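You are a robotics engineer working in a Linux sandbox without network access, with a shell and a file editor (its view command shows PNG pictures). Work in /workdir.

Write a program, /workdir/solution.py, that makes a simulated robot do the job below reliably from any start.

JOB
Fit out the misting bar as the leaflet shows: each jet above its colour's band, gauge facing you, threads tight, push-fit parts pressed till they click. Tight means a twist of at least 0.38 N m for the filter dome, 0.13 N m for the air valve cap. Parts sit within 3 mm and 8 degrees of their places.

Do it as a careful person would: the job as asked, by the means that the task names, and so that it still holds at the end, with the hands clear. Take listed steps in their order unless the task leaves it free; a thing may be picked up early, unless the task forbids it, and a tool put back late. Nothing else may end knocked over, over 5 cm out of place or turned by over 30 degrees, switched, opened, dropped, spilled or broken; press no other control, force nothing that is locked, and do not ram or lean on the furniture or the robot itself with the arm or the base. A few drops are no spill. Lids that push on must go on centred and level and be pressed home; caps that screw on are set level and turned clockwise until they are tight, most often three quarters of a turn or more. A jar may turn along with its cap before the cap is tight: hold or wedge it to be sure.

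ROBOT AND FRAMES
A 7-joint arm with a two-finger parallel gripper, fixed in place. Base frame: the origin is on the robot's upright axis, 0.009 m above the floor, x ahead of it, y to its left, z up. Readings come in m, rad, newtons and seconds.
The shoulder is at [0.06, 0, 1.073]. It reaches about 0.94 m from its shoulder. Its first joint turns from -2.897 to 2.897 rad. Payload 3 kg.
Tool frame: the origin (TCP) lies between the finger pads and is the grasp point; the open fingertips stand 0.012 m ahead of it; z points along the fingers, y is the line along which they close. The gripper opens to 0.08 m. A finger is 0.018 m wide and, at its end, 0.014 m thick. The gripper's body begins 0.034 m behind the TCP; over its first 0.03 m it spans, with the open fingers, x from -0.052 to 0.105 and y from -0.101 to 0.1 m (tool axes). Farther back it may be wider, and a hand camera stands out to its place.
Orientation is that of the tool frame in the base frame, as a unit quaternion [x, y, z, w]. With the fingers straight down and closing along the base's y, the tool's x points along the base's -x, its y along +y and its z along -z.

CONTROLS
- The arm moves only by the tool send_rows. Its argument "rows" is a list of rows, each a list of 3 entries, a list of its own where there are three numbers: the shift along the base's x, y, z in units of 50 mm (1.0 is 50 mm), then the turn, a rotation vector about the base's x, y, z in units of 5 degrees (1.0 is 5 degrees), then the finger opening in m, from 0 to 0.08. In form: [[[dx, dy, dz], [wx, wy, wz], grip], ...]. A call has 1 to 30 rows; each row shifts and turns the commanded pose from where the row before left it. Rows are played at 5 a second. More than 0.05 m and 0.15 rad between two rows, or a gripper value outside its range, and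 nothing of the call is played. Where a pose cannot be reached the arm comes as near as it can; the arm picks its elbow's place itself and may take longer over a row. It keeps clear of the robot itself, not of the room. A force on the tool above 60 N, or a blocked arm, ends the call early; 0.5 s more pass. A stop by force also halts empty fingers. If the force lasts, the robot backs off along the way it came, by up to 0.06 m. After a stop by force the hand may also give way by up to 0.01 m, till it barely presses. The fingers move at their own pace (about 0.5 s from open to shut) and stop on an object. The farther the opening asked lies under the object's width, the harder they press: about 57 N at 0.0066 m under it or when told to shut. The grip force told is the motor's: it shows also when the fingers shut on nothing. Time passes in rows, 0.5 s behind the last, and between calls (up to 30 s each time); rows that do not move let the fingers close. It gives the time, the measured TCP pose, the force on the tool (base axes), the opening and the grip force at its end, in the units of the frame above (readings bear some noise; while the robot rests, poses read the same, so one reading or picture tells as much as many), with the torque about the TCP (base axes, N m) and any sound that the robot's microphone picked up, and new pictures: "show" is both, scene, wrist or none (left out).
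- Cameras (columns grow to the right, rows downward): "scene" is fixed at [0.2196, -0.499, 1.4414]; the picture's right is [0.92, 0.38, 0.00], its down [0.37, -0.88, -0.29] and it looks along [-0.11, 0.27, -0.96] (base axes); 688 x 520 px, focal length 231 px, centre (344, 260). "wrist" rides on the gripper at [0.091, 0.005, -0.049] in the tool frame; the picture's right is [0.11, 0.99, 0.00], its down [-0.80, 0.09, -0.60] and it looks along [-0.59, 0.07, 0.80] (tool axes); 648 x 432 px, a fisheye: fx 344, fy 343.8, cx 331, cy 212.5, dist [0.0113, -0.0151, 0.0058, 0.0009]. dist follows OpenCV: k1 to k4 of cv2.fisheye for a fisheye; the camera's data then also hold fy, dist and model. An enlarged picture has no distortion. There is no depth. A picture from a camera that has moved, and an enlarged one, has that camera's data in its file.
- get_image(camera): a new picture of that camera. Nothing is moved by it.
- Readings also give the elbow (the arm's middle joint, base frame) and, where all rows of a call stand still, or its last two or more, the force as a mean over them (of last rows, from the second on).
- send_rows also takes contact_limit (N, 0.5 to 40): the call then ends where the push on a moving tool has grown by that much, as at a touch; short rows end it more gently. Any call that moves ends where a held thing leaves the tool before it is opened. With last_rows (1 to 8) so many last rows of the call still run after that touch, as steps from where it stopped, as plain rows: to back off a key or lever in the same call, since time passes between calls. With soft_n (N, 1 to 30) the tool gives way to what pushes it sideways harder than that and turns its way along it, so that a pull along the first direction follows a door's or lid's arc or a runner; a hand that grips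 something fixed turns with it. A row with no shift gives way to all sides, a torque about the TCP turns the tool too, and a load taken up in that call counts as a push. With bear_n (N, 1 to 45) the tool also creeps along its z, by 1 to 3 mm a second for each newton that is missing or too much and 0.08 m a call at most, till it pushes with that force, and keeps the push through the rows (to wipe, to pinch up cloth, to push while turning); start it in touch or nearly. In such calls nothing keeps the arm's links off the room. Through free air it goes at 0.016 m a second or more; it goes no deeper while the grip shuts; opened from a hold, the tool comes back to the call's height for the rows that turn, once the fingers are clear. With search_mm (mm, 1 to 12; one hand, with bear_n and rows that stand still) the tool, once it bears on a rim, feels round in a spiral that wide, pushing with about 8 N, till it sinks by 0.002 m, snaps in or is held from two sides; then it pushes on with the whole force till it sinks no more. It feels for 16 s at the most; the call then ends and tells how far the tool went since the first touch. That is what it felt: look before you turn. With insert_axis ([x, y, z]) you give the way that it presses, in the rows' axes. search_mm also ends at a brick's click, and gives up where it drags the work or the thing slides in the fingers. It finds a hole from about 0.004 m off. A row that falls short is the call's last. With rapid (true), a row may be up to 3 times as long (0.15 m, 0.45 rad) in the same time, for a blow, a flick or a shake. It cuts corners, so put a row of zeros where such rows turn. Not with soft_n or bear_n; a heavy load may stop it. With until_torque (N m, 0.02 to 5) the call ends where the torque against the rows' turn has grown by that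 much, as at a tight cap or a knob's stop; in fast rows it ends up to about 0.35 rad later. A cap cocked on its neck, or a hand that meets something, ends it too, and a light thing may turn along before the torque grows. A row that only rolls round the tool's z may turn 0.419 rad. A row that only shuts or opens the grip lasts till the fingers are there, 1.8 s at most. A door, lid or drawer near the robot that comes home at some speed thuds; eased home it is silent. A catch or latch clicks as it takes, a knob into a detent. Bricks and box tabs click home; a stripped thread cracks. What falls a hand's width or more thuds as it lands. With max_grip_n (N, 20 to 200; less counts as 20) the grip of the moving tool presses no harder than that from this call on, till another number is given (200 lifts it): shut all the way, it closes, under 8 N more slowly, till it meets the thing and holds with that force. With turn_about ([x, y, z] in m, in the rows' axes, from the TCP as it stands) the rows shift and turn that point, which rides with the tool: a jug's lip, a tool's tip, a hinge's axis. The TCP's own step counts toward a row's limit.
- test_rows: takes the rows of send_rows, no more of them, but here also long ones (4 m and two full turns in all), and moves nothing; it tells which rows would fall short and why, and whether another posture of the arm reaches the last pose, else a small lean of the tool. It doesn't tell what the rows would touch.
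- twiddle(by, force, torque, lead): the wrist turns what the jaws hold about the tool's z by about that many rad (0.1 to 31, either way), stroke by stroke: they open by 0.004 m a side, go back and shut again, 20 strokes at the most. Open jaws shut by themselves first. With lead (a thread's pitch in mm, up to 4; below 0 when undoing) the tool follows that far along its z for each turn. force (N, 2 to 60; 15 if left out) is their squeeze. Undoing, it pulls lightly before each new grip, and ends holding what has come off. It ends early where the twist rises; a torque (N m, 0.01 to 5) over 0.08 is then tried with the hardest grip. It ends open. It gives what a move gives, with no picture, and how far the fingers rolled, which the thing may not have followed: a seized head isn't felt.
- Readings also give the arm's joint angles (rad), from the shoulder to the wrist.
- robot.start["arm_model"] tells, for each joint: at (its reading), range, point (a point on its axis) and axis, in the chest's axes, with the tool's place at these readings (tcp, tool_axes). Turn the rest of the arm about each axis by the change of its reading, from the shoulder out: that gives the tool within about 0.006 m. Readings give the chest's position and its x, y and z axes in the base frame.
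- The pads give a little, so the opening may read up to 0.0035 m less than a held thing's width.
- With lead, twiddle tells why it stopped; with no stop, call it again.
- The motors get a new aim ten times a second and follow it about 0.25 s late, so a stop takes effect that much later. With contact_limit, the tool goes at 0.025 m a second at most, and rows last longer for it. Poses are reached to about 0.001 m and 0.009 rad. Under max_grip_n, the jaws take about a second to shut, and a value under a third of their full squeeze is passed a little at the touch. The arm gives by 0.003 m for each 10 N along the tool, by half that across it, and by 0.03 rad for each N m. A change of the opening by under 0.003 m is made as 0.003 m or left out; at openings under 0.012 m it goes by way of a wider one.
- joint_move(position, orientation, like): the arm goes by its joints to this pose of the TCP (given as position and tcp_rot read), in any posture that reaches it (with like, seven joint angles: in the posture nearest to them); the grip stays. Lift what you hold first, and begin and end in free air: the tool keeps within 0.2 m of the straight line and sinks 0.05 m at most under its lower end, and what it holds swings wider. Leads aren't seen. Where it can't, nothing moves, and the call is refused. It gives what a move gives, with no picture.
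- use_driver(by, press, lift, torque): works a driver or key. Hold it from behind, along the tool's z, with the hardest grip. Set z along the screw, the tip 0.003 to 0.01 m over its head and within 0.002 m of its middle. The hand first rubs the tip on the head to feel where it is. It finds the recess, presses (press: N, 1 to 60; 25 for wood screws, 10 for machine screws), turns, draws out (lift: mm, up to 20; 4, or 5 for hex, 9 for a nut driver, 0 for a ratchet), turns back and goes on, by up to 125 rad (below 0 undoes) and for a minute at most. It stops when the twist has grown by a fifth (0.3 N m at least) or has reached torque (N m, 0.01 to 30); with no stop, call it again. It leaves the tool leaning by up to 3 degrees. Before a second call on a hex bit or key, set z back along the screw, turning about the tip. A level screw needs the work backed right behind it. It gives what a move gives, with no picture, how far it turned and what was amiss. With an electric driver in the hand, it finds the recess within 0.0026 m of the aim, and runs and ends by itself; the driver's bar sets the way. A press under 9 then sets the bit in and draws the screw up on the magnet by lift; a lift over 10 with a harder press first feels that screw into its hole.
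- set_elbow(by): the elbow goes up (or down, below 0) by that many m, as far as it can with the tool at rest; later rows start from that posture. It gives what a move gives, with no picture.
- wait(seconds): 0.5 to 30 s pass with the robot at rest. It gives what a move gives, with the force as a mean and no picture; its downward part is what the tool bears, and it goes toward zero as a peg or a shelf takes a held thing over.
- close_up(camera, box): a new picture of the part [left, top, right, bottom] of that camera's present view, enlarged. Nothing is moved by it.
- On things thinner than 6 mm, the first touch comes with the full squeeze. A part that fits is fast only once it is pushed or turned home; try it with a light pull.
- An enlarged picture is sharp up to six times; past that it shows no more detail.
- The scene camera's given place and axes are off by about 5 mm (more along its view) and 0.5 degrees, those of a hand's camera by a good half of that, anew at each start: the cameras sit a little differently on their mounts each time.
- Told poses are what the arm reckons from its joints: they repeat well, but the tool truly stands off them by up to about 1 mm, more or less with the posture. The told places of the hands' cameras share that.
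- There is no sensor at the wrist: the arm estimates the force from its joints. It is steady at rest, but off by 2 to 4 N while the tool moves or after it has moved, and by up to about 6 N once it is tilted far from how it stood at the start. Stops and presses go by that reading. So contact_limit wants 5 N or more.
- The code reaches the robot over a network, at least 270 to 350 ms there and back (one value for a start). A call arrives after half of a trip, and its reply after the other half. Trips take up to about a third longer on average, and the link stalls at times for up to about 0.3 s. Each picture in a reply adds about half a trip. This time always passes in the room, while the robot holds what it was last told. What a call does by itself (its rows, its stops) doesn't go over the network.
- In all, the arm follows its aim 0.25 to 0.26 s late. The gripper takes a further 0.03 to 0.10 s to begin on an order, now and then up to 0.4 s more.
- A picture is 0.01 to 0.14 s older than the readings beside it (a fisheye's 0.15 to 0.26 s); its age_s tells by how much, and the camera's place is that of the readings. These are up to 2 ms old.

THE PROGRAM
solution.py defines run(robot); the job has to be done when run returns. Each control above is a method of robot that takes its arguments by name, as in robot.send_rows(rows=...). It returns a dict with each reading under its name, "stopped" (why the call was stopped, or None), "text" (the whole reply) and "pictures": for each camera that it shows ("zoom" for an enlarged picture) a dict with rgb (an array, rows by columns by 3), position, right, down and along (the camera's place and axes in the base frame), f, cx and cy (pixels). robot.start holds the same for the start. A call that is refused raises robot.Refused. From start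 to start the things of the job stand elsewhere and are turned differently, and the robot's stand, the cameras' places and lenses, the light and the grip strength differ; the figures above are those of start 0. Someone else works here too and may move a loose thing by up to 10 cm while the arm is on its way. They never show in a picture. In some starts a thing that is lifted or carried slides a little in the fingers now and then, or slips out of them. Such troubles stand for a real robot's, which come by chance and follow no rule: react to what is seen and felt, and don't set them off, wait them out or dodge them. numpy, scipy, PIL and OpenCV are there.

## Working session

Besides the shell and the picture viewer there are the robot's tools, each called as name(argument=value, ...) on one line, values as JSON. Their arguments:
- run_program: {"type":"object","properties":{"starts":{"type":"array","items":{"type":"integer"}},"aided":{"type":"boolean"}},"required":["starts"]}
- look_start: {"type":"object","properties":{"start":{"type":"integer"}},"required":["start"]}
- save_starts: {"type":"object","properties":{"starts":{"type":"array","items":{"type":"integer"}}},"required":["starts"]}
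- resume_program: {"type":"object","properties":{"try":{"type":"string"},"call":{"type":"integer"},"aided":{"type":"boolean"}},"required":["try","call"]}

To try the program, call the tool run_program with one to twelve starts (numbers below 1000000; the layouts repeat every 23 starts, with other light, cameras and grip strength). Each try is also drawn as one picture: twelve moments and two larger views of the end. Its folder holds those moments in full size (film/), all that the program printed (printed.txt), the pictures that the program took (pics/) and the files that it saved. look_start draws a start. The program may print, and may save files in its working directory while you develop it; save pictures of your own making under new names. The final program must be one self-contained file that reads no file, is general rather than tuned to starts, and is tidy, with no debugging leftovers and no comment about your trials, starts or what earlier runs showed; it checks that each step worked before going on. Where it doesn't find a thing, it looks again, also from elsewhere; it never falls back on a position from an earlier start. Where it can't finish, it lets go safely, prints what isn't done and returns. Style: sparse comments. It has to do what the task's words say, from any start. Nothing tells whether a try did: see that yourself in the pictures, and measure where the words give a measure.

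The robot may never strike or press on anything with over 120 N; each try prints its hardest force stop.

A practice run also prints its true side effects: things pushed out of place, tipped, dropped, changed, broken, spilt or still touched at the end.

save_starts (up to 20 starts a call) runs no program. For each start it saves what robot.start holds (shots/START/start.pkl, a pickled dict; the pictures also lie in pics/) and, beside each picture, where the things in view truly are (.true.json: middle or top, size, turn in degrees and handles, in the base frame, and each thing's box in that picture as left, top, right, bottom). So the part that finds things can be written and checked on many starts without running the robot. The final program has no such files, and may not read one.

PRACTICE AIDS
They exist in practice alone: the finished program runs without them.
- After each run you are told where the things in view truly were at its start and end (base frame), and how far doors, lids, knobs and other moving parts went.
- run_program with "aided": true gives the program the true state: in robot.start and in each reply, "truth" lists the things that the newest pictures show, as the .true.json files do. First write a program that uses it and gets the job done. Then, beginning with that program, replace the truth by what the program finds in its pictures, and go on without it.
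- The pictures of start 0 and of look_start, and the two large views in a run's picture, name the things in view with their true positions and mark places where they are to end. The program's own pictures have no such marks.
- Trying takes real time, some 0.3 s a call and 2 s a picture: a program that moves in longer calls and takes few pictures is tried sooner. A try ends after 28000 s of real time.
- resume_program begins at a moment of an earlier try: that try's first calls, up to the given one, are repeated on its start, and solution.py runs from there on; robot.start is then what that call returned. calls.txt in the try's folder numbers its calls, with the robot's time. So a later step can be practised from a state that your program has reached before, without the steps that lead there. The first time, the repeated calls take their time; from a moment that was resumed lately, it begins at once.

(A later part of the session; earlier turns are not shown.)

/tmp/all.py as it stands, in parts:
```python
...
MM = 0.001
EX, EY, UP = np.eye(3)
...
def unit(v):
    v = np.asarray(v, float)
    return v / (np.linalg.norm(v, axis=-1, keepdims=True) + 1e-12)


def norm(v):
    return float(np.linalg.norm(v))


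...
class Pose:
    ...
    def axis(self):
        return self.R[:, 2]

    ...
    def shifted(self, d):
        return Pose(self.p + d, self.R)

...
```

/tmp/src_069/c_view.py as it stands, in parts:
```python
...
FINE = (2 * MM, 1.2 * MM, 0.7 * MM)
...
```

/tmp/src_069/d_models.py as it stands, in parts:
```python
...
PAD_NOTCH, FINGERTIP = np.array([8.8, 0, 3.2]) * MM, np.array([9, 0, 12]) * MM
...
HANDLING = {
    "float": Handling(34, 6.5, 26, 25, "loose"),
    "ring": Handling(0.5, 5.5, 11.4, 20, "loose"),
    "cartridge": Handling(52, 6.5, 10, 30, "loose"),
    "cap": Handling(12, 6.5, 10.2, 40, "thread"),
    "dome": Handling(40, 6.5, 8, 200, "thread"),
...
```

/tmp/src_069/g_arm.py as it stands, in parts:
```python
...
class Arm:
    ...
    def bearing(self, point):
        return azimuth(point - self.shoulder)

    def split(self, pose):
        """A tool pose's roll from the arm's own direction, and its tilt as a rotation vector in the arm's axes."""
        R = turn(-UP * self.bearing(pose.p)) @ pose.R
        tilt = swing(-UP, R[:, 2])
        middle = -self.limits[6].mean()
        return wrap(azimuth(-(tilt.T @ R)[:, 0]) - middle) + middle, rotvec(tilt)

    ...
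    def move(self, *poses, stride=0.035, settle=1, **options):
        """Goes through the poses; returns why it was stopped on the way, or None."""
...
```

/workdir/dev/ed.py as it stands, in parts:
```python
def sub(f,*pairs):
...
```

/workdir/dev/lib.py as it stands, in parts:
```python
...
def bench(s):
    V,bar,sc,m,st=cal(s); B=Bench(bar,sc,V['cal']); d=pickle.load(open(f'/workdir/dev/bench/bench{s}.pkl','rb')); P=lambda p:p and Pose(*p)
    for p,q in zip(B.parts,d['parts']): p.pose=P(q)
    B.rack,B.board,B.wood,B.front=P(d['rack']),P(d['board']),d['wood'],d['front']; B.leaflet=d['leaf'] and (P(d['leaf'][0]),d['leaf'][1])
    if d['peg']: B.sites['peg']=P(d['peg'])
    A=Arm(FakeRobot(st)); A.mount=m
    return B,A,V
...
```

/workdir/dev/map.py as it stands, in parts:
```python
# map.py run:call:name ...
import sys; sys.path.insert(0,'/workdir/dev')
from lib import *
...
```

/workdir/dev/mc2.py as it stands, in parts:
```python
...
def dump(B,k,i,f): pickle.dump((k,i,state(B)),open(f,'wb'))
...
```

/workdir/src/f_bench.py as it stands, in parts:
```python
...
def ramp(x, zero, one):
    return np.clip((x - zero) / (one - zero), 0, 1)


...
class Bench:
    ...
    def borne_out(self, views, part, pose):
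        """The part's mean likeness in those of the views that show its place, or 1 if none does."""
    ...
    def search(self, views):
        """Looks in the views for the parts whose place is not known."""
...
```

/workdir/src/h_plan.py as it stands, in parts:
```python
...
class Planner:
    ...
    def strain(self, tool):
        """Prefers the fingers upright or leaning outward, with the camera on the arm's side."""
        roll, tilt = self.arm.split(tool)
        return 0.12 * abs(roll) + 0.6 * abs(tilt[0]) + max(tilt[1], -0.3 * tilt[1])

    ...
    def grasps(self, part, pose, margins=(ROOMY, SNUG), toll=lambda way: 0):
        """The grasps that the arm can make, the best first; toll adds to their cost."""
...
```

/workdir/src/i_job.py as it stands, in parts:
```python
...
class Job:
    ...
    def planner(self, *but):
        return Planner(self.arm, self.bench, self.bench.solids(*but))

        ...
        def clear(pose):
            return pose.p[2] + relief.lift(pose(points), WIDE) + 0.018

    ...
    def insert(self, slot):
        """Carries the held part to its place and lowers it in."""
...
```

```bash
cd /workdir && sed -n 300,566p src/i_job.py
```

```text
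        arm = self.arm
        arm.grip(arm.width + 0.01)
        if self.held:
            self.held.pose, self.held = arm.tool * self.hold, None
        arm.go(arm.aim.shifted(UP * 0.045), stride=0.012)

    def set_down(self, rest, look=True):
        arm, part = self.arm, self.held
        tool = rest * self.hold.inv()
        self.travel(tool.shifted(UP * 0.02))
        if look:
            self.check_hold()
        arm.move(tool, stride=0.003, contact_limit=7)
        self.let_go()
        part.pose = rest

    def sight_mouth(self, slot):
        """How far the mouth lies off its expected place, as the hand's camera has it now."""
        arm, (shape, pose) = self.arm, slot.host
        view = arm.close_up(slot.mouth - UP * 5 * MM, shape.radius + 0.012)
        others = [(s, p) for s, p in self.bench.solids() if norm(p.p - slot.mouth) < 0.1 and s is not shape]
        others.append((self.held.shape, arm.tool * self.hold))
        found = fit([view], shape, pose, [1.2 * MM, 1.2 * MM, 0.5 * MM, 1e-4, 1e-4, 1e-4], others, (3 * MM,) + FINE)
        return found.p - pose.p

    def insert(self, slot):
        """Carries the held part to its place and lowers it in."""
        arm, planner, fixing, tries = self.arm, self.planner(), HANDLING[slot.kind].fixing, 0
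        above = UP * (slot.depth + 0.007 + (50 * self.bench.mm if slot.kind == "dome" else 0))
        for _ in range(8):
            seat = planner.seating(slot, self.hold, arm.width)
            if not seat or tries == 3:
                break
            hover = seat.shifted(above) * self.hold.inv()
            if norm(rotvec(hover.R @ arm.tool.R.T)) < 0.4 and norm((hover.p - arm.tool.p)[:2]) < 0.02:
                arm.go(arm.aim.shifted(UP * max(hover.p[2] - arm.aim.p[2], 0)), hover, stride=0.01)
            else:
                self.travel(hover)
            self.check_hold()
            if angle((arm.tool * self.hold).axis, UP) > 0.12:
                continue
            tries, self.held.offered = tries + 1, True
            home = seat.shifted(self.sight_mouth(slot)) * self.hold.inv()
            short = self.stop_short(slot, home, planner)
            rests_at = {"thread": slot.depth - 1.2 * MM * (1 + (slot.kind == "cap")), "click": max(3 * MM, short + MM),
                        "loose": short + 1.5 * MM}[fixing]
            arm.go(home.shifted(above - UP * 3 * MM))
            self.lower(home.shifted(UP * short), home.p[2] + rests_at)
            if arm.tool.p[2] < home.p[2] + rests_at + (2.5 if fixing == "thread" else 1) * MM:
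                return
        raise Setback(f"the {slot.name} does not go into its place")

    def stop_short(self, slot, home, planner):
        if HANDLING[slot.kind].fixing == "loose":
            return max(planner.relief.hand_lift(home, self.arm.width + 2 * MM, SNUG) + 0.5 * MM, 0)
        return 3 * MM if slot.kind == "gauge" else 0

    def lower(self, lowest, height):
        """Lowers the held part; if the tool stops above that height, rubs the part round on the rim till it sinks."""
        arm, twist = self.arm, 0.22 * (self.held.kind == "cartridge")
        arm.move(lowest, stride=0.003, contact_limit=8)
        caught = np.inf
        while height < arm.tool.p[2] < caught - 1.2 * MM:
            caught = arm.tool.p[2]
            pressed = Pose([*lowest.p[:2], caught - 2.5 * MM], lowest.R)
            for k in range(24):
                rubbed = pressed.turned(turn(UP * twist * np.sin(0.7 * k)), (pressed * self.hold).p)
                arm.move(rubbed.shifted(heading(k * np.pi / 3) * (1.7 + 0.1 * k) * MM))
                if arm.tool.p[2] < caught - 1.3 * MM:
                    lowest = Pose([*arm.tool.p[:2], lowest.p[2]], rubbed.R)
                    break
            arm.move(Pose([*lowest.p[:2], arm.tool.p[2]], lowest.R))
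            arm.move(lowest, stride=0.003, contact_limit=10)

    def press_home(self):
        """Presses the held part down, harder step by step, till it clicks."""
        arm = self.arm
        way = -UP - 0.18 * heading(arm.bearing(arm.tool.p))  # a loaded arm gives outward as well as upward
        lowest = arm.tool.p[2] - 6 * MM
        for _ in range(20):
            if arm.clicked or norm(arm.force) > HARDEST_PRESS or arm.tool.p[2] < lowest:
                break
            firm = {"max_grip_n": 200} if self.held.kind == "jet" and norm(arm.force) > 20 else {}
            if arm.move(arm.aim.shifted(way * (5 if norm(arm.force) < 38 else 2) * MM), stride=0.0025, **firm):
                break
        arm.move(arm.tool, stride=0.005)
        return arm.clicked

    def settle_ring(self, ring, slot):
        """Centres a ring that hangs on the rim of the neck between the fingers, and slides it down with their tips."""
        arm, planner, width = self.arm, self.planner(ring), 2 * ring.shape.radius
        tools = [Pose(slot.seat.p + UP * 13 * MM, hand_down(arm.bearing(slot.mouth) + k * np.pi / 12)) for k in range(-6, 7)]
        tools = [tool for tool in tools if planner.relief.hand_lift(tool, 0.08, ROOMY) < 0 and planner.reaches(tool)]
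        if not tools:
            raise Setback("there is no room to centre the ring")
        off = ring.pose.p - slot.seat.p + 0.01 * ring.pose.axis
        for side in (np.cross(off, UP), off):
            tool = max(tools, key=lambda tool: abs(tool.R[:, 1] @ side))
            self.travel(tool.shifted(UP * 0.04), 0.08)
            self.descend(tool, 0.08)
            for spare in (8, 4.5, 1):
                arm.grip(width + spare * MM)
            if side is off and ring.pose.axis[2] < 0.99:  # it is wedged askew, so one pad eases its low side up
                inward = tool.shifted(-unit(ring.pose.axis * [1, 1, 0]) * 3.5 * MM)
                for pose in (inward, inward.shifted(UP * 7 * MM), tool.shifted(UP * 7 * MM)):
                    arm.move(pose, stride=0.002)
            self.let_go()
        arm.grip(46 * self.bench.mm)
        arm.move(tool.shifted(UP * ring.shape.height), stride=0.004, contact_limit=6)
        self.let_go()

    def screw(self, part, slot):
        arm = self.arm
        grip, bearing = part.pose.p + UP * (HANDLING[part.kind].grip * self.bench.mm + PAD_NOTCH[2]), arm.bearing(slot.mouth)
        leans = (Pose(grip, hand_down(bearing, pitch)) for pitch in np.arange(0, 0.2, 0.01))
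        tool = next((tool for tool in leans if arm.solve(tool.shifted(heading(bearing) * 4 * MM)) is not None), None)
        if not tool:
            raise Setback(f"the {part.name} is too far off to be turned")
        width = 2 * part.shape.radius
        self.travel(tool.shifted(UP * 0.05), width + 0.014)
        self.close_on(part, tool, width + 0.014, width, HANDLING[part.kind].force)
        stopped = arm.twiddle(by=20, force=35, lead=2.5, torque=TIGHT[part.kind])
        self.let_go()
        return "torque" in (stopped or "")

    def advance(self, part, slot):
        """Takes the part one step toward its place."""
        arm, fixing = self.arm, HANDLING[part.kind].fixing
        if not part.pose:
            self.seek(part, slot)
        fast = fixing == "loose"
        if fixing == "thread" and slot.rise(part.pose) < np.inf:
            if part.efforts and slot.rise(part.pose) > 2 * SEATED:  # the thread has not taken
                part.setbacks += 3
                return self.move_away(part)
            fast = self.screw(part, slot)
            part.efforts += 1
        elif fixing == "loose" and slot.rise(part.pose) < SEATED:
            part.fitted = True
            return
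        elif part.kind == "ring" and norm(part.pose.p - slot.mouth) < 0.011 and part.efforts < 4:
            part.efforts += 1
            self.settle_ring(part, slot)
        elif self.planner(part).ease(part) == np.inf:
            return self.make_room(part)
        else:
            rest = self.take(part, lambda planner: planner.next_move(part, slot))
            if rest:
                return self.set_down(rest)
            arm.clicked = False
            self.insert(slot)
            facing = part.kind != "gauge" or angle((arm.tool * self.hold).R[:, 1], slot.seat.R[:, 1]) < 0.06
            if fixing == "click" and facing:
                fast = self.press_home()
                if not fast:
                    self.check_hold()
                    if norm(((arm.tool * self.hold).p - slot.mouth)[:2]) > 7 * MM:
                        raise Setback(f"the {part.name} has missed its place")
            self.let_go()
        self.sight(part, slot)
        if fast and slot.rise(part.pose) == np.inf:
            self.inspect(part)
        if fast and part.kind == "gauge":
            self.bench.find_dial(self.look_at(part.pose(GAUGE_CENTRE * MM), 0.22, 0.05, pitch=0.1), part)
            fast = angle(part.pose.R[:, 1], slot.seat.R[:, 1]) < np.radians(6)
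        part.fitted = fast and slot.rise(part.pose) < SEATED

    def recover(self):
        """Gets the hand free and empty again after a setback."""
        arm = self.arm
        if self.held and arm.width < self.span / 4:
            self.write_off()
        part = self.held
        arm.move(arm.tool, stride=0.005)
        if not part:
            arm.grip(arm.width + 0.01 * (arm.squeeze > 0.5))
        if arm.tool.p[2] < self.bench.level + 0.22 and arm.move(arm.aim.shifted(UP * 0.032), stride=0.005, contact_limit=20):
            arm.move(arm.tool, stride=0.005)
            return self.let_go()
        if part:
            self.set_down(self.planner().way_out(part, self.hold), look=False)

    def future(self, part):
        """The part's slot, and a planner for the time when the slots before that are filled."""
        index = max(i for i, slot in enumerate(self.slots) if slot.name == part.name)
        earlier = self.slots[:index]
        gone = [p for p in self.bench.parts if p.name != part.name and any(slot.name == p.name for slot in earlier)]
        seated = [(self.bench.shapes[slot.kind], slot.seat.shifted(UP * 5 * MM)) for slot in earlier]
        return self.slots[index], Planner(self.arm, self.bench, self.bench.solids(part, *gone) + seated)

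    def move_out(self, turn_of):
        """Moves out the parts that would be boxed in by the time of their turn."""
        for part in self.bench.parts:
            for _ in range(5):
                if part.fitted or not part.pose or part.name == turn_of.name or part.pose is part.safe_at:
                    break
                slot, later = self.future(part)
                then = np.inf if part.cornered else later.ease(part)
                if then < 1.2:
                    part.safe_at = part.pose
                elif self.planner(part).ease(part) < then + (0.05 if then > 2.5 else -0.4):
                    self.attempt(lambda: self.move_away(part))
                elif then == np.inf and (self.planner(part).slide(part) or (part.cornered and self.in_the_way(part))):
                    self.attempt(lambda: self.make_room(part))
                elif then < np.inf or part.cornered:
                    break
                else:
                    part.cornered = True
                if not part.pose and not self.held:
                    self.attempt(lambda: self.seek(part, slot))

    def attempt(self, step):
        """Tells whether the step went through; if it didn't, the hand is got free and empty."""
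        for count, action in enumerate([step] + [self.recover] * 3):
            try:
                action()
                return count == 0
            except self.troubles as trouble:
                print(trouble)
        return False

    def fill(self, slot):
        def effort(part):
            return part.setbacks + (min(self.planner(part).ease(part), 4) + norm(part.pose.p - slot.seat.p) if part.pose else 5)

        self.move_out(slot)
        spare = [part for part in self.bench.parts if part.name == slot.name and not part.fitted]
        part = spare[0]
        for _ in range(2 * ATTEMPTS):
            place = part.pose.p if part.pose else part.last
            if spare[1:] and (place is None or norm((place - slot.mouth)[:2]) > 0.02 or part.setbacks > 3):
                part = min(spare, key=effort)
            if part.setbacks > ATTEMPTS or self.held:
                break
            if not self.attempt(lambda: self.advance(part, slot)):
                part.setbacks += 1
                if part.setbacks % 3 == 0 and not self.held:
                    self.attempt(lambda: self.bench.review(self.tour()))
            if part.fitted:
                return True
        return False

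    def do(self):
        """Fills the slots in their order; returns the names of those that are left."""
        for tries_left in (2, 1, 0):
            try:
                self.find_bar()
                self.survey()
                break
            except self.troubles as trouble:
                print(trouble)
                if not tries_left:
                    return ["every part"]
        left = []
        for slot in self.slots:
            blocked = self.held or any(norm((slot.mouth - empty.mouth)[:2]) < 0.01 for empty in left)
            if blocked or not self.fill(slot):
                left.append(slot)
        if self.held:
            self.attempt(self.recover)
        self.attempt(self.withdraw)
        return [slot.name for slot in left]


def run(robot):
    left = Job(robot).do()
    print("Not fitted: " + ", ".join(left) if left else "The misting bar is fitted out.")
```

```bash
cd /workdir && cat src/*.py > /tmp/before.py && awk 'length>120{print FILENAME": "FNR": "$0}' src/*.py
```

```text
src/c_view.py: 168:             step = np.linalg.solve(J.T @ (J * w.sum(1)[:, None]) + np.eye(len(x)), J.T @ (w * offset).sum(1) - x / prior)
src/d_models.py: 56:               ([(0, -11), (20.6, -11), (22, -9.6), (22, 9.6), (20.6, 11), (0, 11)], [1, 4], Pose(GAUGE_CENTRE * MM, ALONG_Y))],
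src/f_bench.py: 112:                 return ramp((rgb[..., 0] - rgb[..., 2]) / (self.wood[0] - self.wood[2]), 0.5, 0.2) * ramp(value, 0.72, 0.5)
src/f_bench.py: 134:         return [(shape, pose) for shape, pose in self.solids(part) if norm(pose(shape.middle) - point) < shape.reach + 0.1]
src/f_bench.py: 157:             edges *= 0.7 + 0.55 * ramp(np.mean((np.abs(hue - 44) < 14) & (saturation > hsv(self.wood)[1] + 0.1)), 0.1, 0.4)
src/f_bench.py: 206:             likeness *= min(1, 0.7 + share ** 2) * (1 - 0.08 * askew - 0.25 * (part.kind == "gauge" and start.axis[2] > 0.9))
src/f_bench.py: 219:         fits = [fit([view], part.shape, start, [3 * MM, 3 * MM, MM, 0.05, 0.05, 0.15], others, COARSE) for start in starts]
src/f_bench.py: 237:         fits = [fit([view], part.shape, seat.shifted(UP * rise * MM), [1e-6, 1.5 * MM, 2 * MM, 0.02, 0.01, 0.1], others, FINE, axes)
src/f_bench.py: 249:                 found = fit([view], part.shape, start, [2 * MM, 0.5 * MM, 2 * MM, loose, play, loose], others, reaches, tool.R)
src/f_bench.py: 296:             plate = view.project(self.bar([np.array([x, y, 20]) * self.mm for x in range(-195, 315, 36) for y in (-32, 32)]))
src/f_bench.py: 300:             beside = [view.project(a + unit(b - a) * side * self.mm) for a, b in zip(row, row[1:] + row[:1]) for side in (-60, 60)]
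src/f_bench.py: 321:                     if likeness > needed and not self.taken(part, pose) and self.borne_out(witnesses, part, pose) > needed - 0.1:
src/f_bench.py: 386:         self.wood = np.median(np.concatenate([rgb[seen & (np.abs(y + 0.08) < 0.15)] for rgb, seen in plans]), 0) / self.white
src/f_bench.py: 411:         for rgb, seen in (plan_view(view, self.bar.shifted(UP * RACK[1, 2] * self.mm), low, high, cell) for view in views):
src/f_bench.py: 413:             pits, covered = pits + seen * (1 - grey / cv2.morphologyEx(grey, cv2.MORPH_CLOSE, np.ones((7, 7)))), covered + seen
src/g_arm.py: 149:         """Tips the hand till the wrist has its usual bend again, keeping each pose at the height clear(pose) or above."""
src/h_plan.py: 38:             heights = cv2.dilate(heights, cv2.getStructuringElement((cv2.MORPH_CROSS, cv2.MORPH_RECT)[margin % 2], (3, 3)))
src/h_plan.py: 55:         middles = [wrist + side * axes[5] + share * (elbow - wrist) for side in (-0.005, 0.04, 0.08) for share in (0, 0.25, 0.5)]
src/h_plan.py: 93:             return ways + [way._replace(cost=-0.5, proper=False) for way in ways if part.kind == "ring" and way.cost == 0]
src/h_plan.py: 134:             in_palm = any(((points > low - 2 * MM) & (points < high + 2 * MM)).all(1).any() for low, high in hand_boxes(0)[6:11])
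src/h_plan.py: 152:         if part.cornered and abs(pose(part.shape.points)[:, 2].min() - self.bench.support(middle)) < 5 * MM and part.kind != "ring":
src/h_plan.py: 153:             ways += [Way(way.cost + abs(aside), way.R, way.height, False, aside) for way in ways for aside in (-1, -0.5, 0.5, 1)]
src/h_plan.py: 156:             ways += [way._replace(cost=way.cost + 0.5, R=nudge @ way.R) for way in ways if not way.aside for nudge in NUDGES]
src/h_plan.py: 210:         spots = bench.bar([[x, y, 0] for x in np.arange(-0.36, 0.48, 0.015) for y in np.arange(bench.front + 0.06, 0, 0.015)])
src/h_plan.py: 221:         """Poses in which the part, held like that, can be let go on the bench. One that is upside down is tipped over."""
src/h_plan.py: 239:             rests = [Pose(spot - (R @ part.shape.middle) * [1, 1, 0] - UP * (part.shape.points @ R[2]).min(), R) for R in turns]
src/h_plan.py: 254:         return min((tool.shifted(UP * self.relief.lift(tool(points), ROOMY)) for tool in tools), key=lambda tool: round(tool.p[2], 3)) * hold
src/h_plan.py: 260:         grasps = self.grasps(part, part.pose, toll=lambda way: 4 * (flip and way.R[2, 2] <= -0.8 or lay_down and way.R[2, 0] > -0.6))
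src/h_plan.py: 275:         room = cv2.distanceTransform(np.uint8(relief.maps[SNUG] < floor - self.bench.level + 4 * MM), cv2.DIST_L2, 5) * MM
src/h_plan.py: 311:             tips = product([7 * np.sign(pitch)] if pitch else (0, 4, -4, 7, -7), [11 * np.sign(roll)] if roll else (0, 7, -7))
src/h_plan.py: 312:             hands += [(Pose(point - R @ [x, y + np.sign(y) * gap / 2, 12] * MM, R), gap * MM) for x, y in tips if y or not gap]
src/h_plan.py: 314:         return sorted(hands, key=lambda hand: self.strain(hand[0]) + 100 * norm((hand[0].p - point)[:2]) + 5 * norm(hand[0].axis[:2]))
src/h_plan.py: 331:                 square = [hand for hand in hands if not pushing or np.abs(unit(hand[0].R.T[:2] * [1, 1, 0]) @ way).max() > 0.95]
src/i_job.py: 35:             arm.go(path[0], *path, path[-1], goal, stride=0.035 if not self.held else 0.008 if self.held.kind == "ring" else 0.018)
src/i_job.py: 62:         return next((tool for tool in tools if planner.relief.hand_lift(tool, 0.08, WIDE) < -0.02 and planner.reaches(tool)), None)
src/i_job.py: 97:         sightings = [s for x in (-0.03, 0.16) for s in sight_ports(arm.close_up(rough([x, 0, 0.05]), 0.14), rough, 1.0, 0.026)]
src/i_job.py: 165:         tools = [tool for roll in (0, 0.9, -0.9, 2.2, 3.1) if (tool := self.viewpoint(middle, 0.24, first + roll, -0.1))]
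src/i_job.py: 251:         arm.move(arm.aim.shifted(-unit(shift) * 2 * MM if pushing else UP * 7 * MM), stride=0.0005)  # a quick release sets it rolling
src/i_job.py: 261:         near = [p for p in sorted(near, key=lambda p: norm(p.pose.p - part.pose.p))[:4] if part.cornered or p.kind != "riser"]
src/i_job.py: 286:             found = self.bench.in_fingers(arm.close_up(pose(part.shape.middle), part.shape.reach + 0.01), part, pose, arm.squeeze < 5)
src/i_job.py: 391:         tools = [Pose(slot.seat.p + UP * 13 * MM, hand_down(arm.bearing(slot.mouth) + k * np.pi / 12)) for k in range(-6, 7)]
src/i_job.py: 413:         grip, bearing = part.pose.p + UP * (HANDLING[part.kind].grip * self.bench.mm + PAD_NOTCH[2]), arm.bearing(slot.mouth)
src/i_job.py: 476:         if arm.tool.p[2] < self.bench.level + 0.22 and arm.move(arm.aim.shifted(UP * 0.032), stride=0.005, contact_limit=20):
src/i_job.py: 523:             return part.setbacks + (min(self.planner(part).ease(part), 4) + norm(part.pose.p - slot.seat.p) if part.pose else 5)
```

```bash
cd /workdir && cat dev/ed.py; head -30 src/a_geom.py; python -c "import black" ; python -c "import autopep8"; python -c "import yapf"
```

```text
def sub(f,*pairs):
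    f='/workdir/'+(f if '/' in f else 'src/'+f); s=open(f).read()
    for a,b in pairs:
        if isinstance(a,tuple):
            i=s.index(a[0]); j=s.index(a[1],i) if a[1] else len(s); s=s[:i]+b+s[j:]
        else:
            assert a in s,a; s=s.replace(a,b)
    open(f,'w').write(s)
"""Fits out the misting bar: finds each part with the hand camera, stands it upright and seats it."""
import re
from collections import namedtuple
from functools import cached_property, lru_cache
from heapq import heapify, heappop, heappush
from itertools import islice, permutations, product

import cv2
import numpy as np
from scipy.optimize import least_squares
from scipy.spatial.transform import Rotation

MM = 0.001
EX, EY, UP = np.eye(3)


# ---------------------------------------------------------------- geometry

def unit(v):
    v = np.asarray(v, float)
    return v / (np.linalg.norm(v, axis=-1, keepdims=True) + 1e-12)


def norm(v):
    return float(np.linalg.norm(v))


def turn(rotvec):
    return cv2.Rodrigues(np.asarray(rotvec, float))[0]
Traceback (most recent call last):
  File "<string>", line 1, in <module>
    import black
ModuleNotFoundError: No module named 'black'
Traceback (most recent call last):
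  File "<string>", line 1, in <module>
    import autopep8
ModuleNotFoundError: No module named 'autopep8'
Traceback (most recent call last):
  File "<string>", line 1, in <module>
    import yapf
ModuleNotFoundError: No module named 'yapf'
```

```bash
cd /workdir && cp -r src /tmp/src_prewrap && cat > /tmp/wrap.py <<'EOF'
import ast,glob
J={
'c_view.py':{168:'J.T @ (w * offset)'},
'd_models.py':{56:'Pose(GAUGE'},
'f_bench.py':{112:('return ','* ramp(value'),134:'if norm(',157:'& (saturation',206:('likeness *= ','* (1 - 0.08'),219:'for start in',237:'others, FINE',249:'others, reaches',296:'for x in range',300:'for a, b in',
  321:('if ','and self.borne_out'),386:'for rgb, seen',411:'for view in views'},
'h_plan.py':{55:'for side in',93:'for way in ways',134:'for low, high',152:('if ','and part.kind !='),153:'for way in ways',156:'for way in ways',210:'for y in',239:'for R in turns',254:'key=lambda',
  275:'cv2.DIST_L2',311:'[11 *',312:'for x, y in tips',331:'if not pushing'},
'i_job.py':{35:'stride=',62:'if planner.relief',97:'for s in sight_ports',165:'if (tool',261:'if part.cornered',286:'part, pose, arm.squeeze',391:'for k in range',476:('if ','and arm.move('),523:'if part.pose else'},
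}
def column(head):
    st=[]
    for i,c in enumerate(head):
        if c in '([{': st.append(i)
        elif c in ')]}': st.pop()
    return st[-1]+1
for f,d in J.items():
    L=open('src/'+f).read().split('\n')
    for n,b in d.items():
        s=L[n-1]
        if isinstance(b,tuple):
            i=s.index(b[0])+len(b[0])
            s=s[:i]+'('+(s[i:-1]+'):' if s.endswith(':') else s[i:]+')'); b=b[1]
        i=s.index(b)
        L[n-1]=s[:i].rstrip()+'\n'+' '*column(s[:i])+s[i:]
    open('src/'+f,'w').write('\n'.join(L))
EOF
python /tmp/wrap.py && cat src/*.py > /tmp/after.py && python -c "
import ast
print(ast.dump(ast.parse(open('/tmp/before.py').read()))==ast.dump(ast.parse(open('/tmp/after.py').read())))"
python - <<'EOF'
import sys; sys.path.insert(0,'/workdir/dev')
from ed import sub
sub('f_bench.py',("            pits, covered = pits + seen * (1 - grey / cv2.morphologyEx(grey, cv2.MORPH_CLOSE, np.ones((7, 7)))), covered + seen\n",
"            pits = pits + seen * (1 - grey / cv2.morphologyEx(grey, cv2.MORPH_CLOSE, np.ones((7, 7))))\n            covered = covered + seen\n"))
sub('g_arm.py',("Tips the hand till the wrist has its usual bend again, keeping each pose at the height clear(pose) or above.","Tips the hand till the wrist has its usual bend again, with no pose under the height clear(pose)."))
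sub('h_plan.py',
("            heights = cv2.dilate(heights, cv2.getStructuringElement((cv2.MORPH_CROSS, cv2.MORPH_RECT)[margin % 2], (3, 3)))\n",
 "            kernel = cv2.getStructuringElement((cv2.MORPH_CROSS, cv2.MORPH_RECT)[margin % 2], (3, 3))\n            heights = cv2.dilate(heights, kernel)\n"),
("Poses in which the part, held like that, can be let go on the bench. One that is upside down is tipped over.","Poses in which the part, held like that, can be let go on the bench; if upside down, it is tipped over."),
("        grasps = self.grasps(part, part.pose, toll=lambda way: 4 * (flip and way.R[2, 2] <= -0.8 or lay_down and way.R[2, 0] > -0.6))\n",
 "        grasps = self.grasps(part, part.pose,\n                             toll=lambda way: 4 * (flip and way.R[2, 2] <= -0.8 or lay_down and way.R[2, 0] > -0.6))\n"),
("        return sorted(hands, key=lambda hand: self.strain(hand[0]) + 100 * norm((hand[0].p - point)[:2]) + 5 * norm(hand[0].axis[:2]))\n",
 "        return sorted(hands, key=lambda hand: (self.strain(hand[0]) + 100 * norm((hand[0].p - point)[:2])\n                                               + 5 * norm(hand[0].axis[:2])))\n"))
sub('i_job.py',
("        arm.move(arm.aim.shifted(-unit(shift) * 2 * MM if pushing else UP * 7 * MM), stride=0.0005)  # a quick release sets it rolling\n",
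 "        # a quick release would set it rolling\n        arm.move(arm.aim.shifted(-unit(shift) * 2 * MM if pushing else UP * 7 * MM), stride=0.0005)\n"),
("        grip, bearing = part.pose.p + UP * (HANDLING[part.kind].grip * self.bench.mm + PAD_NOTCH[2]), arm.bearing(slot.mouth)\n",
 "        grip = part.pose.p + UP * (HANDLING[part.kind].grip * self.bench.mm + PAD_NOTCH[2])\n        bearing = arm.bearing(slot.mouth)\n"))
EOF
awk 'length>120{print FILENAME": "FNR": "$0}' src/*.py; cat src/*.py > /tmp/after.py; diff /tmp/before.py /tmp/after.py | grep '^>' | head -120
```

```text
True
>             step = np.linalg.solve(J.T @ (J * w.sum(1)[:, None]) + np.eye(len(x)),
>                                    J.T @ (w * offset).sum(1) - x / prior)
>               ([(0, -11), (20.6, -11), (22, -9.6), (22, 9.6), (20.6, 11), (0, 11)], [1, 4],
>                Pose(GAUGE_CENTRE * MM, ALONG_Y))],
>                 return (ramp((rgb[..., 0] - rgb[..., 2]) / (self.wood[0] - self.wood[2]), 0.5, 0.2)
>                         * ramp(value, 0.72, 0.5))
>         return [(shape, pose) for shape, pose in self.solids(part)
>                 if norm(pose(shape.middle) - point) < shape.reach + 0.1]
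>             edges *= 0.7 + 0.55 * ramp(np.mean((np.abs(hue - 44) < 14)
>                                                & (saturation > hsv(self.wood)[1] + 0.1)), 0.1, 0.4)
>             likeness *= (min(1, 0.7 + share ** 2)
>                          * (1 - 0.08 * askew - 0.25 * (part.kind == "gauge" and start.axis[2] > 0.9)))
>         fits = [fit([view], part.shape, start, [3 * MM, 3 * MM, MM, 0.05, 0.05, 0.15], others, COARSE)
>                 for start in starts]
>         fits = [fit([view], part.shape, seat.shifted(UP * rise * MM), [1e-6, 1.5 * MM, 2 * MM, 0.02, 0.01, 0.1],
>                     others, FINE, axes)
>                 found = fit([view], part.shape, start, [2 * MM, 0.5 * MM, 2 * MM, loose, play, loose],
>                             others, reaches, tool.R)
>             plate = view.project(self.bar([np.array([x, y, 20]) * self.mm
>                                            for x in range(-195, 315, 36) for y in (-32, 32)]))
>             beside = [view.project(a + unit(b - a) * side * self.mm)
>                       for a, b in zip(row, row[1:] + row[:1]) for side in (-60, 60)]
>                     if (likeness > needed and not self.taken(part, pose)
>                         and self.borne_out(witnesses, part, pose) > needed - 0.1):
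>         self.wood = np.median(np.concatenate([rgb[seen & (np.abs(y + 0.08) < 0.15)]
>                                               for rgb, seen in plans]), 0) / self.white
>         for rgb, seen in (plan_view(view, self.bar.shifted(UP * RACK[1, 2] * self.mm), low, high, cell)
>                           for view in views):
>             pits = pits + seen * (1 - grey / cv2.morphologyEx(grey, cv2.MORPH_CLOSE, np.ones((7, 7))))
>             covered = covered + seen
>         """Tips the hand till the wrist has its usual bend again, with no pose under the height clear(pose)."""
>             kernel = cv2.getStructuringElement((cv2.MORPH_CROSS, cv2.MORPH_RECT)[margin % 2], (3, 3))
>             heights = cv2.dilate(heights, kernel)
>         middles = [wrist + side * axes[5] + share * (elbow - wrist)
>                    for side in (-0.005, 0.04, 0.08) for share in (0, 0.25, 0.5)]
>             return ways + [way._replace(cost=-0.5, proper=False)
>                            for way in ways if part.kind == "ring" and way.cost == 0]
>             in_palm = any(((points > low - 2 * MM) & (points < high + 2 * MM)).all(1).any()
>                           for low, high in hand_boxes(0)[6:11])
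>         if (part.cornered and abs(pose(part.shape.points)[:, 2].min() - self.bench.support(middle)) < 5 * MM
>             and part.kind != "ring"):
>             ways += [Way(way.cost + abs(aside), way.R, way.height, False, aside)
>                      for way in ways for aside in (-1, -0.5, 0.5, 1)]
>             ways += [way._replace(cost=way.cost + 0.5, R=nudge @ way.R)
>                      for way in ways if not way.aside for nudge in NUDGES]
>         spots = bench.bar([[x, y, 0] for x in np.arange(-0.36, 0.48, 0.015)
>                            for y in np.arange(bench.front + 0.06, 0, 0.015)])
>         """Poses in which the part, held like that, can be let go on the bench; if upside down, it is tipped over."""
>             rests = [Pose(spot - (R @ part.shape.middle) * [1, 1, 0] - UP * (part.shape.points @ R[2]).min(), R)
>                      for R in turns]
>         return min((tool.shifted(UP * self.relief.lift(tool(points), ROOMY)) for tool in tools),
>                    key=lambda tool: round(tool.p[2], 3)) * hold
>         grasps = self.grasps(part, part.pose,
>                              toll=lambda way: 4 * (flip and way.R[2, 2] <= -0.8 or lay_down and way.R[2, 0] > -0.6))
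>         room = cv2.distanceTransform(np.uint8(relief.maps[SNUG] < floor - self.bench.level + 4 * MM),
>                                      cv2.DIST_L2, 5) * MM
>             tips = product([7 * np.sign(pitch)] if pitch else (0, 4, -4, 7, -7),
>                            [11 * np.sign(roll)] if roll else (0, 7, -7))
>             hands += [(Pose(point - R @ [x, y + np.sign(y) * gap / 2, 12] * MM, R), gap * MM)
>                       for x, y in tips if y or not gap]
>         return sorted(hands, key=lambda hand: (self.strain(hand[0]) + 100 * norm((hand[0].p - point)[:2])
>                                                + 5 * norm(hand[0].axis[:2])))
>                 square = [hand for hand in hands
>                           if not pushing or np.abs(unit(hand[0].R.T[:2] * [1, 1, 0]) @ way).max() > 0.95]
>             arm.go(path[0], *path, path[-1], goal,
>                    stride=0.035 if not self.held else 0.008 if self.held.kind == "ring" else 0.018)
>         return next((tool for tool in tools
>                      if planner.relief.hand_lift(tool, 0.08, WIDE) < -0.02 and planner.reaches(tool)), None)
>         sightings = [s for x in (-0.03, 0.16)
>                      for s in sight_ports(arm.close_up(rough([x, 0, 0.05]), 0.14), rough, 1.0, 0.026)]
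>         tools = [tool for roll in (0, 0.9, -0.9, 2.2, 3.1)
>                  if (tool := self.viewpoint(middle, 0.24, first + roll, -0.1))]
>         # a quick release would set it rolling
>         arm.move(arm.aim.shifted(-unit(shift) * 2 * MM if pushing else UP * 7 * MM), stride=0.0005)
>         near = [p for p in sorted(near, key=lambda p: norm(p.pose.p - part.pose.p))[:4]
>                 if part.cornered or p.kind != "riser"]
>             found = self.bench.in_fingers(arm.close_up(pose(part.shape.middle), part.shape.reach + 0.01),
>                                           part, pose, arm.squeeze < 5)
>         tools = [Pose(slot.seat.p + UP * 13 * MM, hand_down(arm.bearing(slot.mouth) + k * np.pi / 12))
>                  for k in range(-6, 7)]
>         grip = part.pose.p + UP * (HANDLING[part.kind].grip * self.bench.mm + PAD_NOTCH[2])
>         bearing = arm.bearing(slot.mouth)
>         if (arm.tool.p[2] < self.bench.level + 0.22
>             and arm.move(arm.aim.shifted(UP * 0.032), stride=0.005, contact_limit=20)):
>             return part.setbacks + (min(self.planner(part).ease(part), 4) + norm(part.pose.p - slot.seat.p)
>                                     if part.pose else 5)
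```

```bash
cd /workdir && cat src/g_arm.py; grep -n '#' src/*.py | grep -v -- '-----'
```

```text
# ---------------------------------------------------------------- the arm

FINGERS_DOWN = np.diag([-1.0, 1.0, -1.0])


class Setback(Exception):
    """A step did not work out; it may be tried again."""


class OutOfReach(Setback):
    """The joints could not follow."""


def hand_down(yaw, pitch=0.0):
    """Fingers down with the camera looking along yaw; a positive pitch swings the fingers that way too."""
    return turn(UP * yaw) @ turn(-EY * pitch) @ FINGERS_DOWN


class Arm:
    def __init__(self, robot):
        self.robot = robot
        start, model = robot.start, robot.start["arm_model"]
        chest = Pose(start["chest position"], np.array(start["chest axes"]).T)
        self.rest = np.array(model["at"])
        self.limits = np.array(model["range"])
        self.pivots, self.axes = chest(model["point"]), unit(np.array(model["axis"]) @ chest.R.T)
        self.rest_tool = chest * Pose(model["tcp"], np.array(model["tool_axes"]).T)
        self.shoulder = self.pivots[0]
        self.clicked, self.slipped_at = False, None
        self.note(start)
        self.aim, self.opening = self.tool, min(self.width, 0.08)
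        self.mount = np.zeros(6)
        self.lens = robot.get_image(camera="wrist")["pictures"]["wrist"]
        self.eye = self.tool.inv() * View(self.lens).told

    def note(self, reply):
        self.tool = Pose(reply["position"], Rotation.from_quat(reply["tcp_rot"]).as_matrix())
        self.joints = np.array(reply["joint angles"])
        self.force = np.array(reply["ft_force"])
        self.width, self.squeeze = reply["gripper_width"], reply["grip_force"]
        for sound in re.findall("snap|click|pop", str(reply.get("heard"))):
            self.clicked = sound != "pop"
        return reply

    def bearing(self, point):
        return azimuth(point - self.shoulder)

    def split(self, pose):
        """A tool pose's roll from the arm's own direction, and its tilt as a rotation vector in the arm's axes."""
        R = turn(-UP * self.bearing(pose.p)) @ pose.R
        tilt = swing(-UP, R[:, 2])
        middle = -self.limits[6].mean()
        return wrap(azimuth(-(tilt.T @ R)[:, 0]) - middle) + middle, rotvec(tilt)

    def between(self, a, b):
        """Poses from a to b, turning the way round that the wrist allows."""
        (roll_a, tilt_a), (roll_b, tilt_b) = self.split(a), self.split(b)
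        sweep = abs(roll_b - roll_a) + norm(tilt_b - tilt_a) + abs(wrap(self.bearing(b.p) - self.bearing(a.p)))
        count = int(max(norm(b.p - a.p) / 0.03, sweep / 0.14)) + 1
        poses = []
        for u in np.arange(1, count + 1) / count:
            p = a.p + u * (b.p - a.p)
            poses.append(Pose(p, turn(UP * self.bearing(p)) @ turn(tilt_a + u * (tilt_b - tilt_a))
                              @ hand_down(roll_a + u * (roll_b - roll_a))))
        return poses

    def forward(self, q):
        link, pivots, axes = Pose(), [], []
        for pivot, axis, change in zip(self.pivots, self.axes, q - self.rest):
            pivots.append(link(pivot))
            axes.append(link.R @ axis)
            R = turn(axis * change)
            link = link * Pose(pivot - R @ pivot, R)
        return link * self.rest_tool, np.array(pivots), np.array(axes)

    def solve(self, pose):
        """Joint angles for a tool pose with the elbow up and some room to every limit, or None."""
        wrist, shoulder = self.rest_tool.local(self.pivots[5]), pose.local(self.shoulder)
        links = np.linalg.norm(np.diff(self.pivots[[1, 3, 5]], axis=0), axis=1)
        if np.hypot(norm(shoulder[:2]) - norm(wrist[:2]), shoulder[2] - wrist[2]) > links.sum() - 3 * MM:
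            return None
        q = np.array([self.bearing(pose.p), 0.6, 0, 1.7, 0, 0.85, -self.split(pose)[0]])
        low, high = self.limits[:, 0] + 0.1, self.limits[:, 1] - 0.1
        low[3], high[3] = 0.55, 2.8
        weight = np.array([1, 1, 0.35, 1, 0.7, 1, 1])
        for _ in range(30):
            q = np.clip(q, low, high)
            tool, pivots, axes = self.forward(q)
            error = np.concatenate([pose.p - tool.p, 0.3 * rotvec(pose.R @ tool.R.T)])
            if norm(error) < 0.5 * MM:
                return q
            J = np.vstack([np.cross(axes, tool.p - pivots).T, 0.3 * axes.T])
            free = weight
            for _ in range(2):
                step = free ** 2 * (J.T @ np.linalg.solve(J * free ** 2 @ J.T + 1e-5 * np.eye(6), error))
                free = np.where((q + step < low) & (q <= low) | (q + step > high) & (q >= high), 0, free)
            q = q + step * min(1, 0.5 / np.abs(step).max())
        return None

    def waypoints(self, poses, stride):
        points = [self.aim]
        for pose in poses:
            last = points[-1]
            shift, swivel = pose.p - last.p, rotvec(pose.R @ last.R.T)
            count = int(max(norm(shift) / stride, norm(swivel) / 0.14) * 0.999) + 1
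            points += [Pose(last.p + u * shift, turn(u * swivel) @ last.R) for u in np.arange(1, count + 1) / count]
        return points[1:]

    def move(self, *poses, stride=0.035, settle=1, **options):
        """Goes through the poses; returns why it was stopped on the way, or None."""
        ahead = self.waypoints(poses + poses[-1:] * settle, stride)
        while ahead:
            leg = ahead[:30]
            rows = [[((b.p - a.p) / 0.05).tolist(), (np.degrees(rotvec(b.R @ a.R.T)) / 5).tolist(), self.opening]
                    for a, b in zip([self.aim] + leg, leg)]
            stopped = self.note(self.robot.send_rows(rows=rows, **options))["stopped"]
            if ahead[30:] and norm(self.tool.p - leg[-1].p) > 0.02:
                stopped = stopped or "short"
            self.aim = self.tool if stopped else leg[-1]
            if not stopped:
                ahead = ahead[30:]
            elif "left the tool" in stopped:  # the next look at the fingers tells whether it is really gone
                self.slipped_at = self.tool.p
                reached = np.argmin([norm(pose.p - self.tool.p) + 0.1 * norm(pose.R - self.tool.R) for pose in leg])
                ahead = self.waypoints(ahead[reached + 1:], stride)
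            else:
                return stopped
        return None

    def go(self, *poses, stride=0.035):
        """Moves through free air."""
        far = norm(poses[-1].p - self.tool.p) > 8 * MM
        stopped = self.move(*poses, stride=stride, settle=2)
        miss, twist = self.tool.p - self.aim.p, rotvec(self.tool.R @ self.aim.R.T)
        if far:
            share = 1.0 if norm(miss) > MM else 0.4
            self.aim = Pose(self.aim.p + share * miss, turn(twist * (1.0 if norm(twist) > 0.012 else 0.4)) @ self.aim.R)
        if stopped or norm(miss) > 0.015 or norm(twist) > 0.1:
            self.aim = self.tool
            raise Setback(stopped) if stopped not in (None, "short") else OutOfReach("the arm does not get there")

    def raise_elbow(self):
        """The elbow drifts sideways and down as the hand turns; this brings it back up."""
        _, pivots, _ = self.forward(self.joints)
        if abs((pivots[3] - self.shoulder) @ unit(np.cross(pivots[5] - self.shoulder, UP))) > 0.1:
            self.note(self.robot.set_elbow(by=0.3))

    def ease_wrist(self, clear):
        """Tips the hand till the wrist has its usual bend again, with no pose under the height clear(pose)."""
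        low, high = [-0.8, 0.6, self.limits[6, 0] + 1.3], [0.8, np.inf, self.limits[6, 1] - 1.3]
        for _ in range(40):
            q, self.aim = self.joints, self.tool
            step = np.r_[q[:4], np.clip(q[4:], low, high)] - q
            if np.abs(step).max() < 0.2:
                return
            step[5] *= q[5] < 0.35 or abs(q[4]) < 1
            pose = Pose(self.tool.p, self.forward(q + np.clip(step, -0.14, 0.14))[0].R)
            if self.move(pose.shifted(UP * max(clear(pose) - pose.p[2], 0)), stride=0.02):
                raise Setback("the wrist does not come free")

    def grip(self, opening, force=200):
        self.opening = float(np.clip(opening, 0, 0.08))
        self.move(self.aim, max_grip_n=force)
        return self.width

    def mean_squeeze(self):
        return np.mean([self.note(self.robot.wait(seconds=0.5))["grip_force"] for _ in range(3)])

    def twiddle(self, **how):
        stopped = self.note(self.robot.twiddle(**how))["stopped"]
        self.aim, self.opening = self.tool, min(self.width, 0.08)
        return stopped

    def camera(self, tool=None):
        """The hand camera as it would stand with the tool at that pose."""
        view = View(self.lens, tool or self.tool, opening=self.width)
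        view.told = view.tool * self.eye
        view.remount(self.mount)
        return view

    def aimed_at(self, point, R, distance, ahead=0.0):
        """The tool pose that has the point in the middle of the picture, or that angle further from the fingers."""
        eye = self.camera(Pose(R=R)).cam
        return Pose(point - eye.p - distance * turn(R[:, 1] * ahead) @ eye.axis, R)

    def overview(self):
        return View(self.robot.get_image(camera="scene")["pictures"]["scene"])

    def picture(self):
        return View(self.robot.get_image(camera="wrist")["pictures"]["wrist"], self.tool, self.mount, self.width)

    def close_up(self, point, radius):
        view = self.camera()
        half = np.clip(np.arctan(radius / norm(point - view.cam.p)) * view.f[0], 50, view.size[1] / 2)
        middle = np.clip(view.project(point), half, view.size - half)
        box = [int(round(x)) for x in (*(middle - half), *(middle + half))]
        return View(self.robot.close_up(camera="wrist", box=box)["pictures"]["zoom"], self.tool, self.mount, self.width)


src/d_models.py:22:# Heights in mm: where a part is gripped, how much higher will do, how deep it sits; the grip force in N.
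src/f_bench.py:157:        if part.kind == "gauge" and stem.sum() > 15:  # its mirror sides make weak edges, so the brass stem counts too
src/f_bench.py:171:        if part.kind == "ring" and part.handled:  # it may hang askew on its peg or on the bar
src/f_bench.py:178:        if part.kind == "gauge":  # on its rim and the end of its stem
src/f_bench.py:225:        if part.kind == "gauge" and abs(pose.R[2, 1]) > 0.9:  # its mirror rim hardly shows, so try it dead flat too
src/f_bench.py:302:        if part.kind == "spreader":  # grey on grey makes no patch
src/f_bench.py:306:        if part.kind == "riser":  # they stand in a row
src/g_arm.py:122:            elif "left the tool" in stopped:  # the next look at the fingers tells whether it is really gone
src/h_plan.py:61:# A way to grip: the hand's rotation, the height on the part in mm, whether the part can be fitted from that hold,
src/h_plan.py:62:# and by what share of the jaws' spare travel the hand stands aside, so that one finger sweeps the part in.
src/h_plan.py:146:            if proper or part.kind in RODS:  # the jaws square and centre it as they shut
src/h_plan.py:241:        if abs(axes[0][2]) < 0.7 and part.kind != "gauge":  # a lying part may be rolled till the fingers are level
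src/i_job.py:17:    # ---- getting about
src/i_job.py:76:    # ---- finding things
src/i_job.py:174:    # ---- handling
src/i_job.py:255:        # a quick release would set it rolling
src/i_job.py:384:        way = -UP - 0.18 * heading(arm.bearing(arm.tool.p))  # a loaded arm gives outward as well as upward
src/i_job.py:410:            if side is off and ring.pose.axis[2] < 0.99:  # it is wedged askew, so one pad eases its low side up
src/i_job.py:441:            if part.efforts and slot.rise(part.pose) > 2 * SEATED:  # the thread has not taken
```

```bash
cd /workdir && python - <<'EOF'
import sys; sys.path.insert(0,'/workdir/dev')
from ed import sub
sub('f_bench.py',("\n                        and self.borne_out(witnesses","\n                            and self.borne_out(witnesses"))
sub('h_plan.py',('\n            and part.kind != "ring"):','\n                and part.kind != "ring"):'))
sub('i_job.py',("\n            and arm.move(arm.aim.shifted(UP * 0.032)","\n                and arm.move(arm.aim.shifted(UP * 0.032)"))
EOF
cat src/*.py > solution.py && python -c "
import ast,re
s=open('solution.py').read(); t=ast.parse(s)
names=[n.name for n in ast.walk(t) if isinstance(n,(ast.FunctionDef,ast.ClassDef))]+[x.id for n in t.body if isinstance(n,ast.Assign) for tg in n.targets for x in ast.walk(tg) if isinstance(x,ast.Name)]+[a.name for n in t.body if isinstance(n,(ast.Import,ast.ImportFrom)) for a in n.names]
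print('used once:',[n for n in set(names) if len(re.findall(r'\b'+n+r'\b',s))<2])
print([l for l in s.split('\n') if re.search(r'open\(|pickle|imwrite|truth|print\(',l)])
import solution; print(solution.run)
"; md5sum solution.py
```

```text
used once: ['run', '__call__', '__mul__', 'numpy']
['                print(trouble)', '                print(trouble)', '    print("Not fitted: " + ", ".join(left) if left else "The misting bar is fitted out.")']
<function run at 0x7fc2af5353a0>
b4aec9ff9ebf615c2e86a7df94270425  solution.py
```

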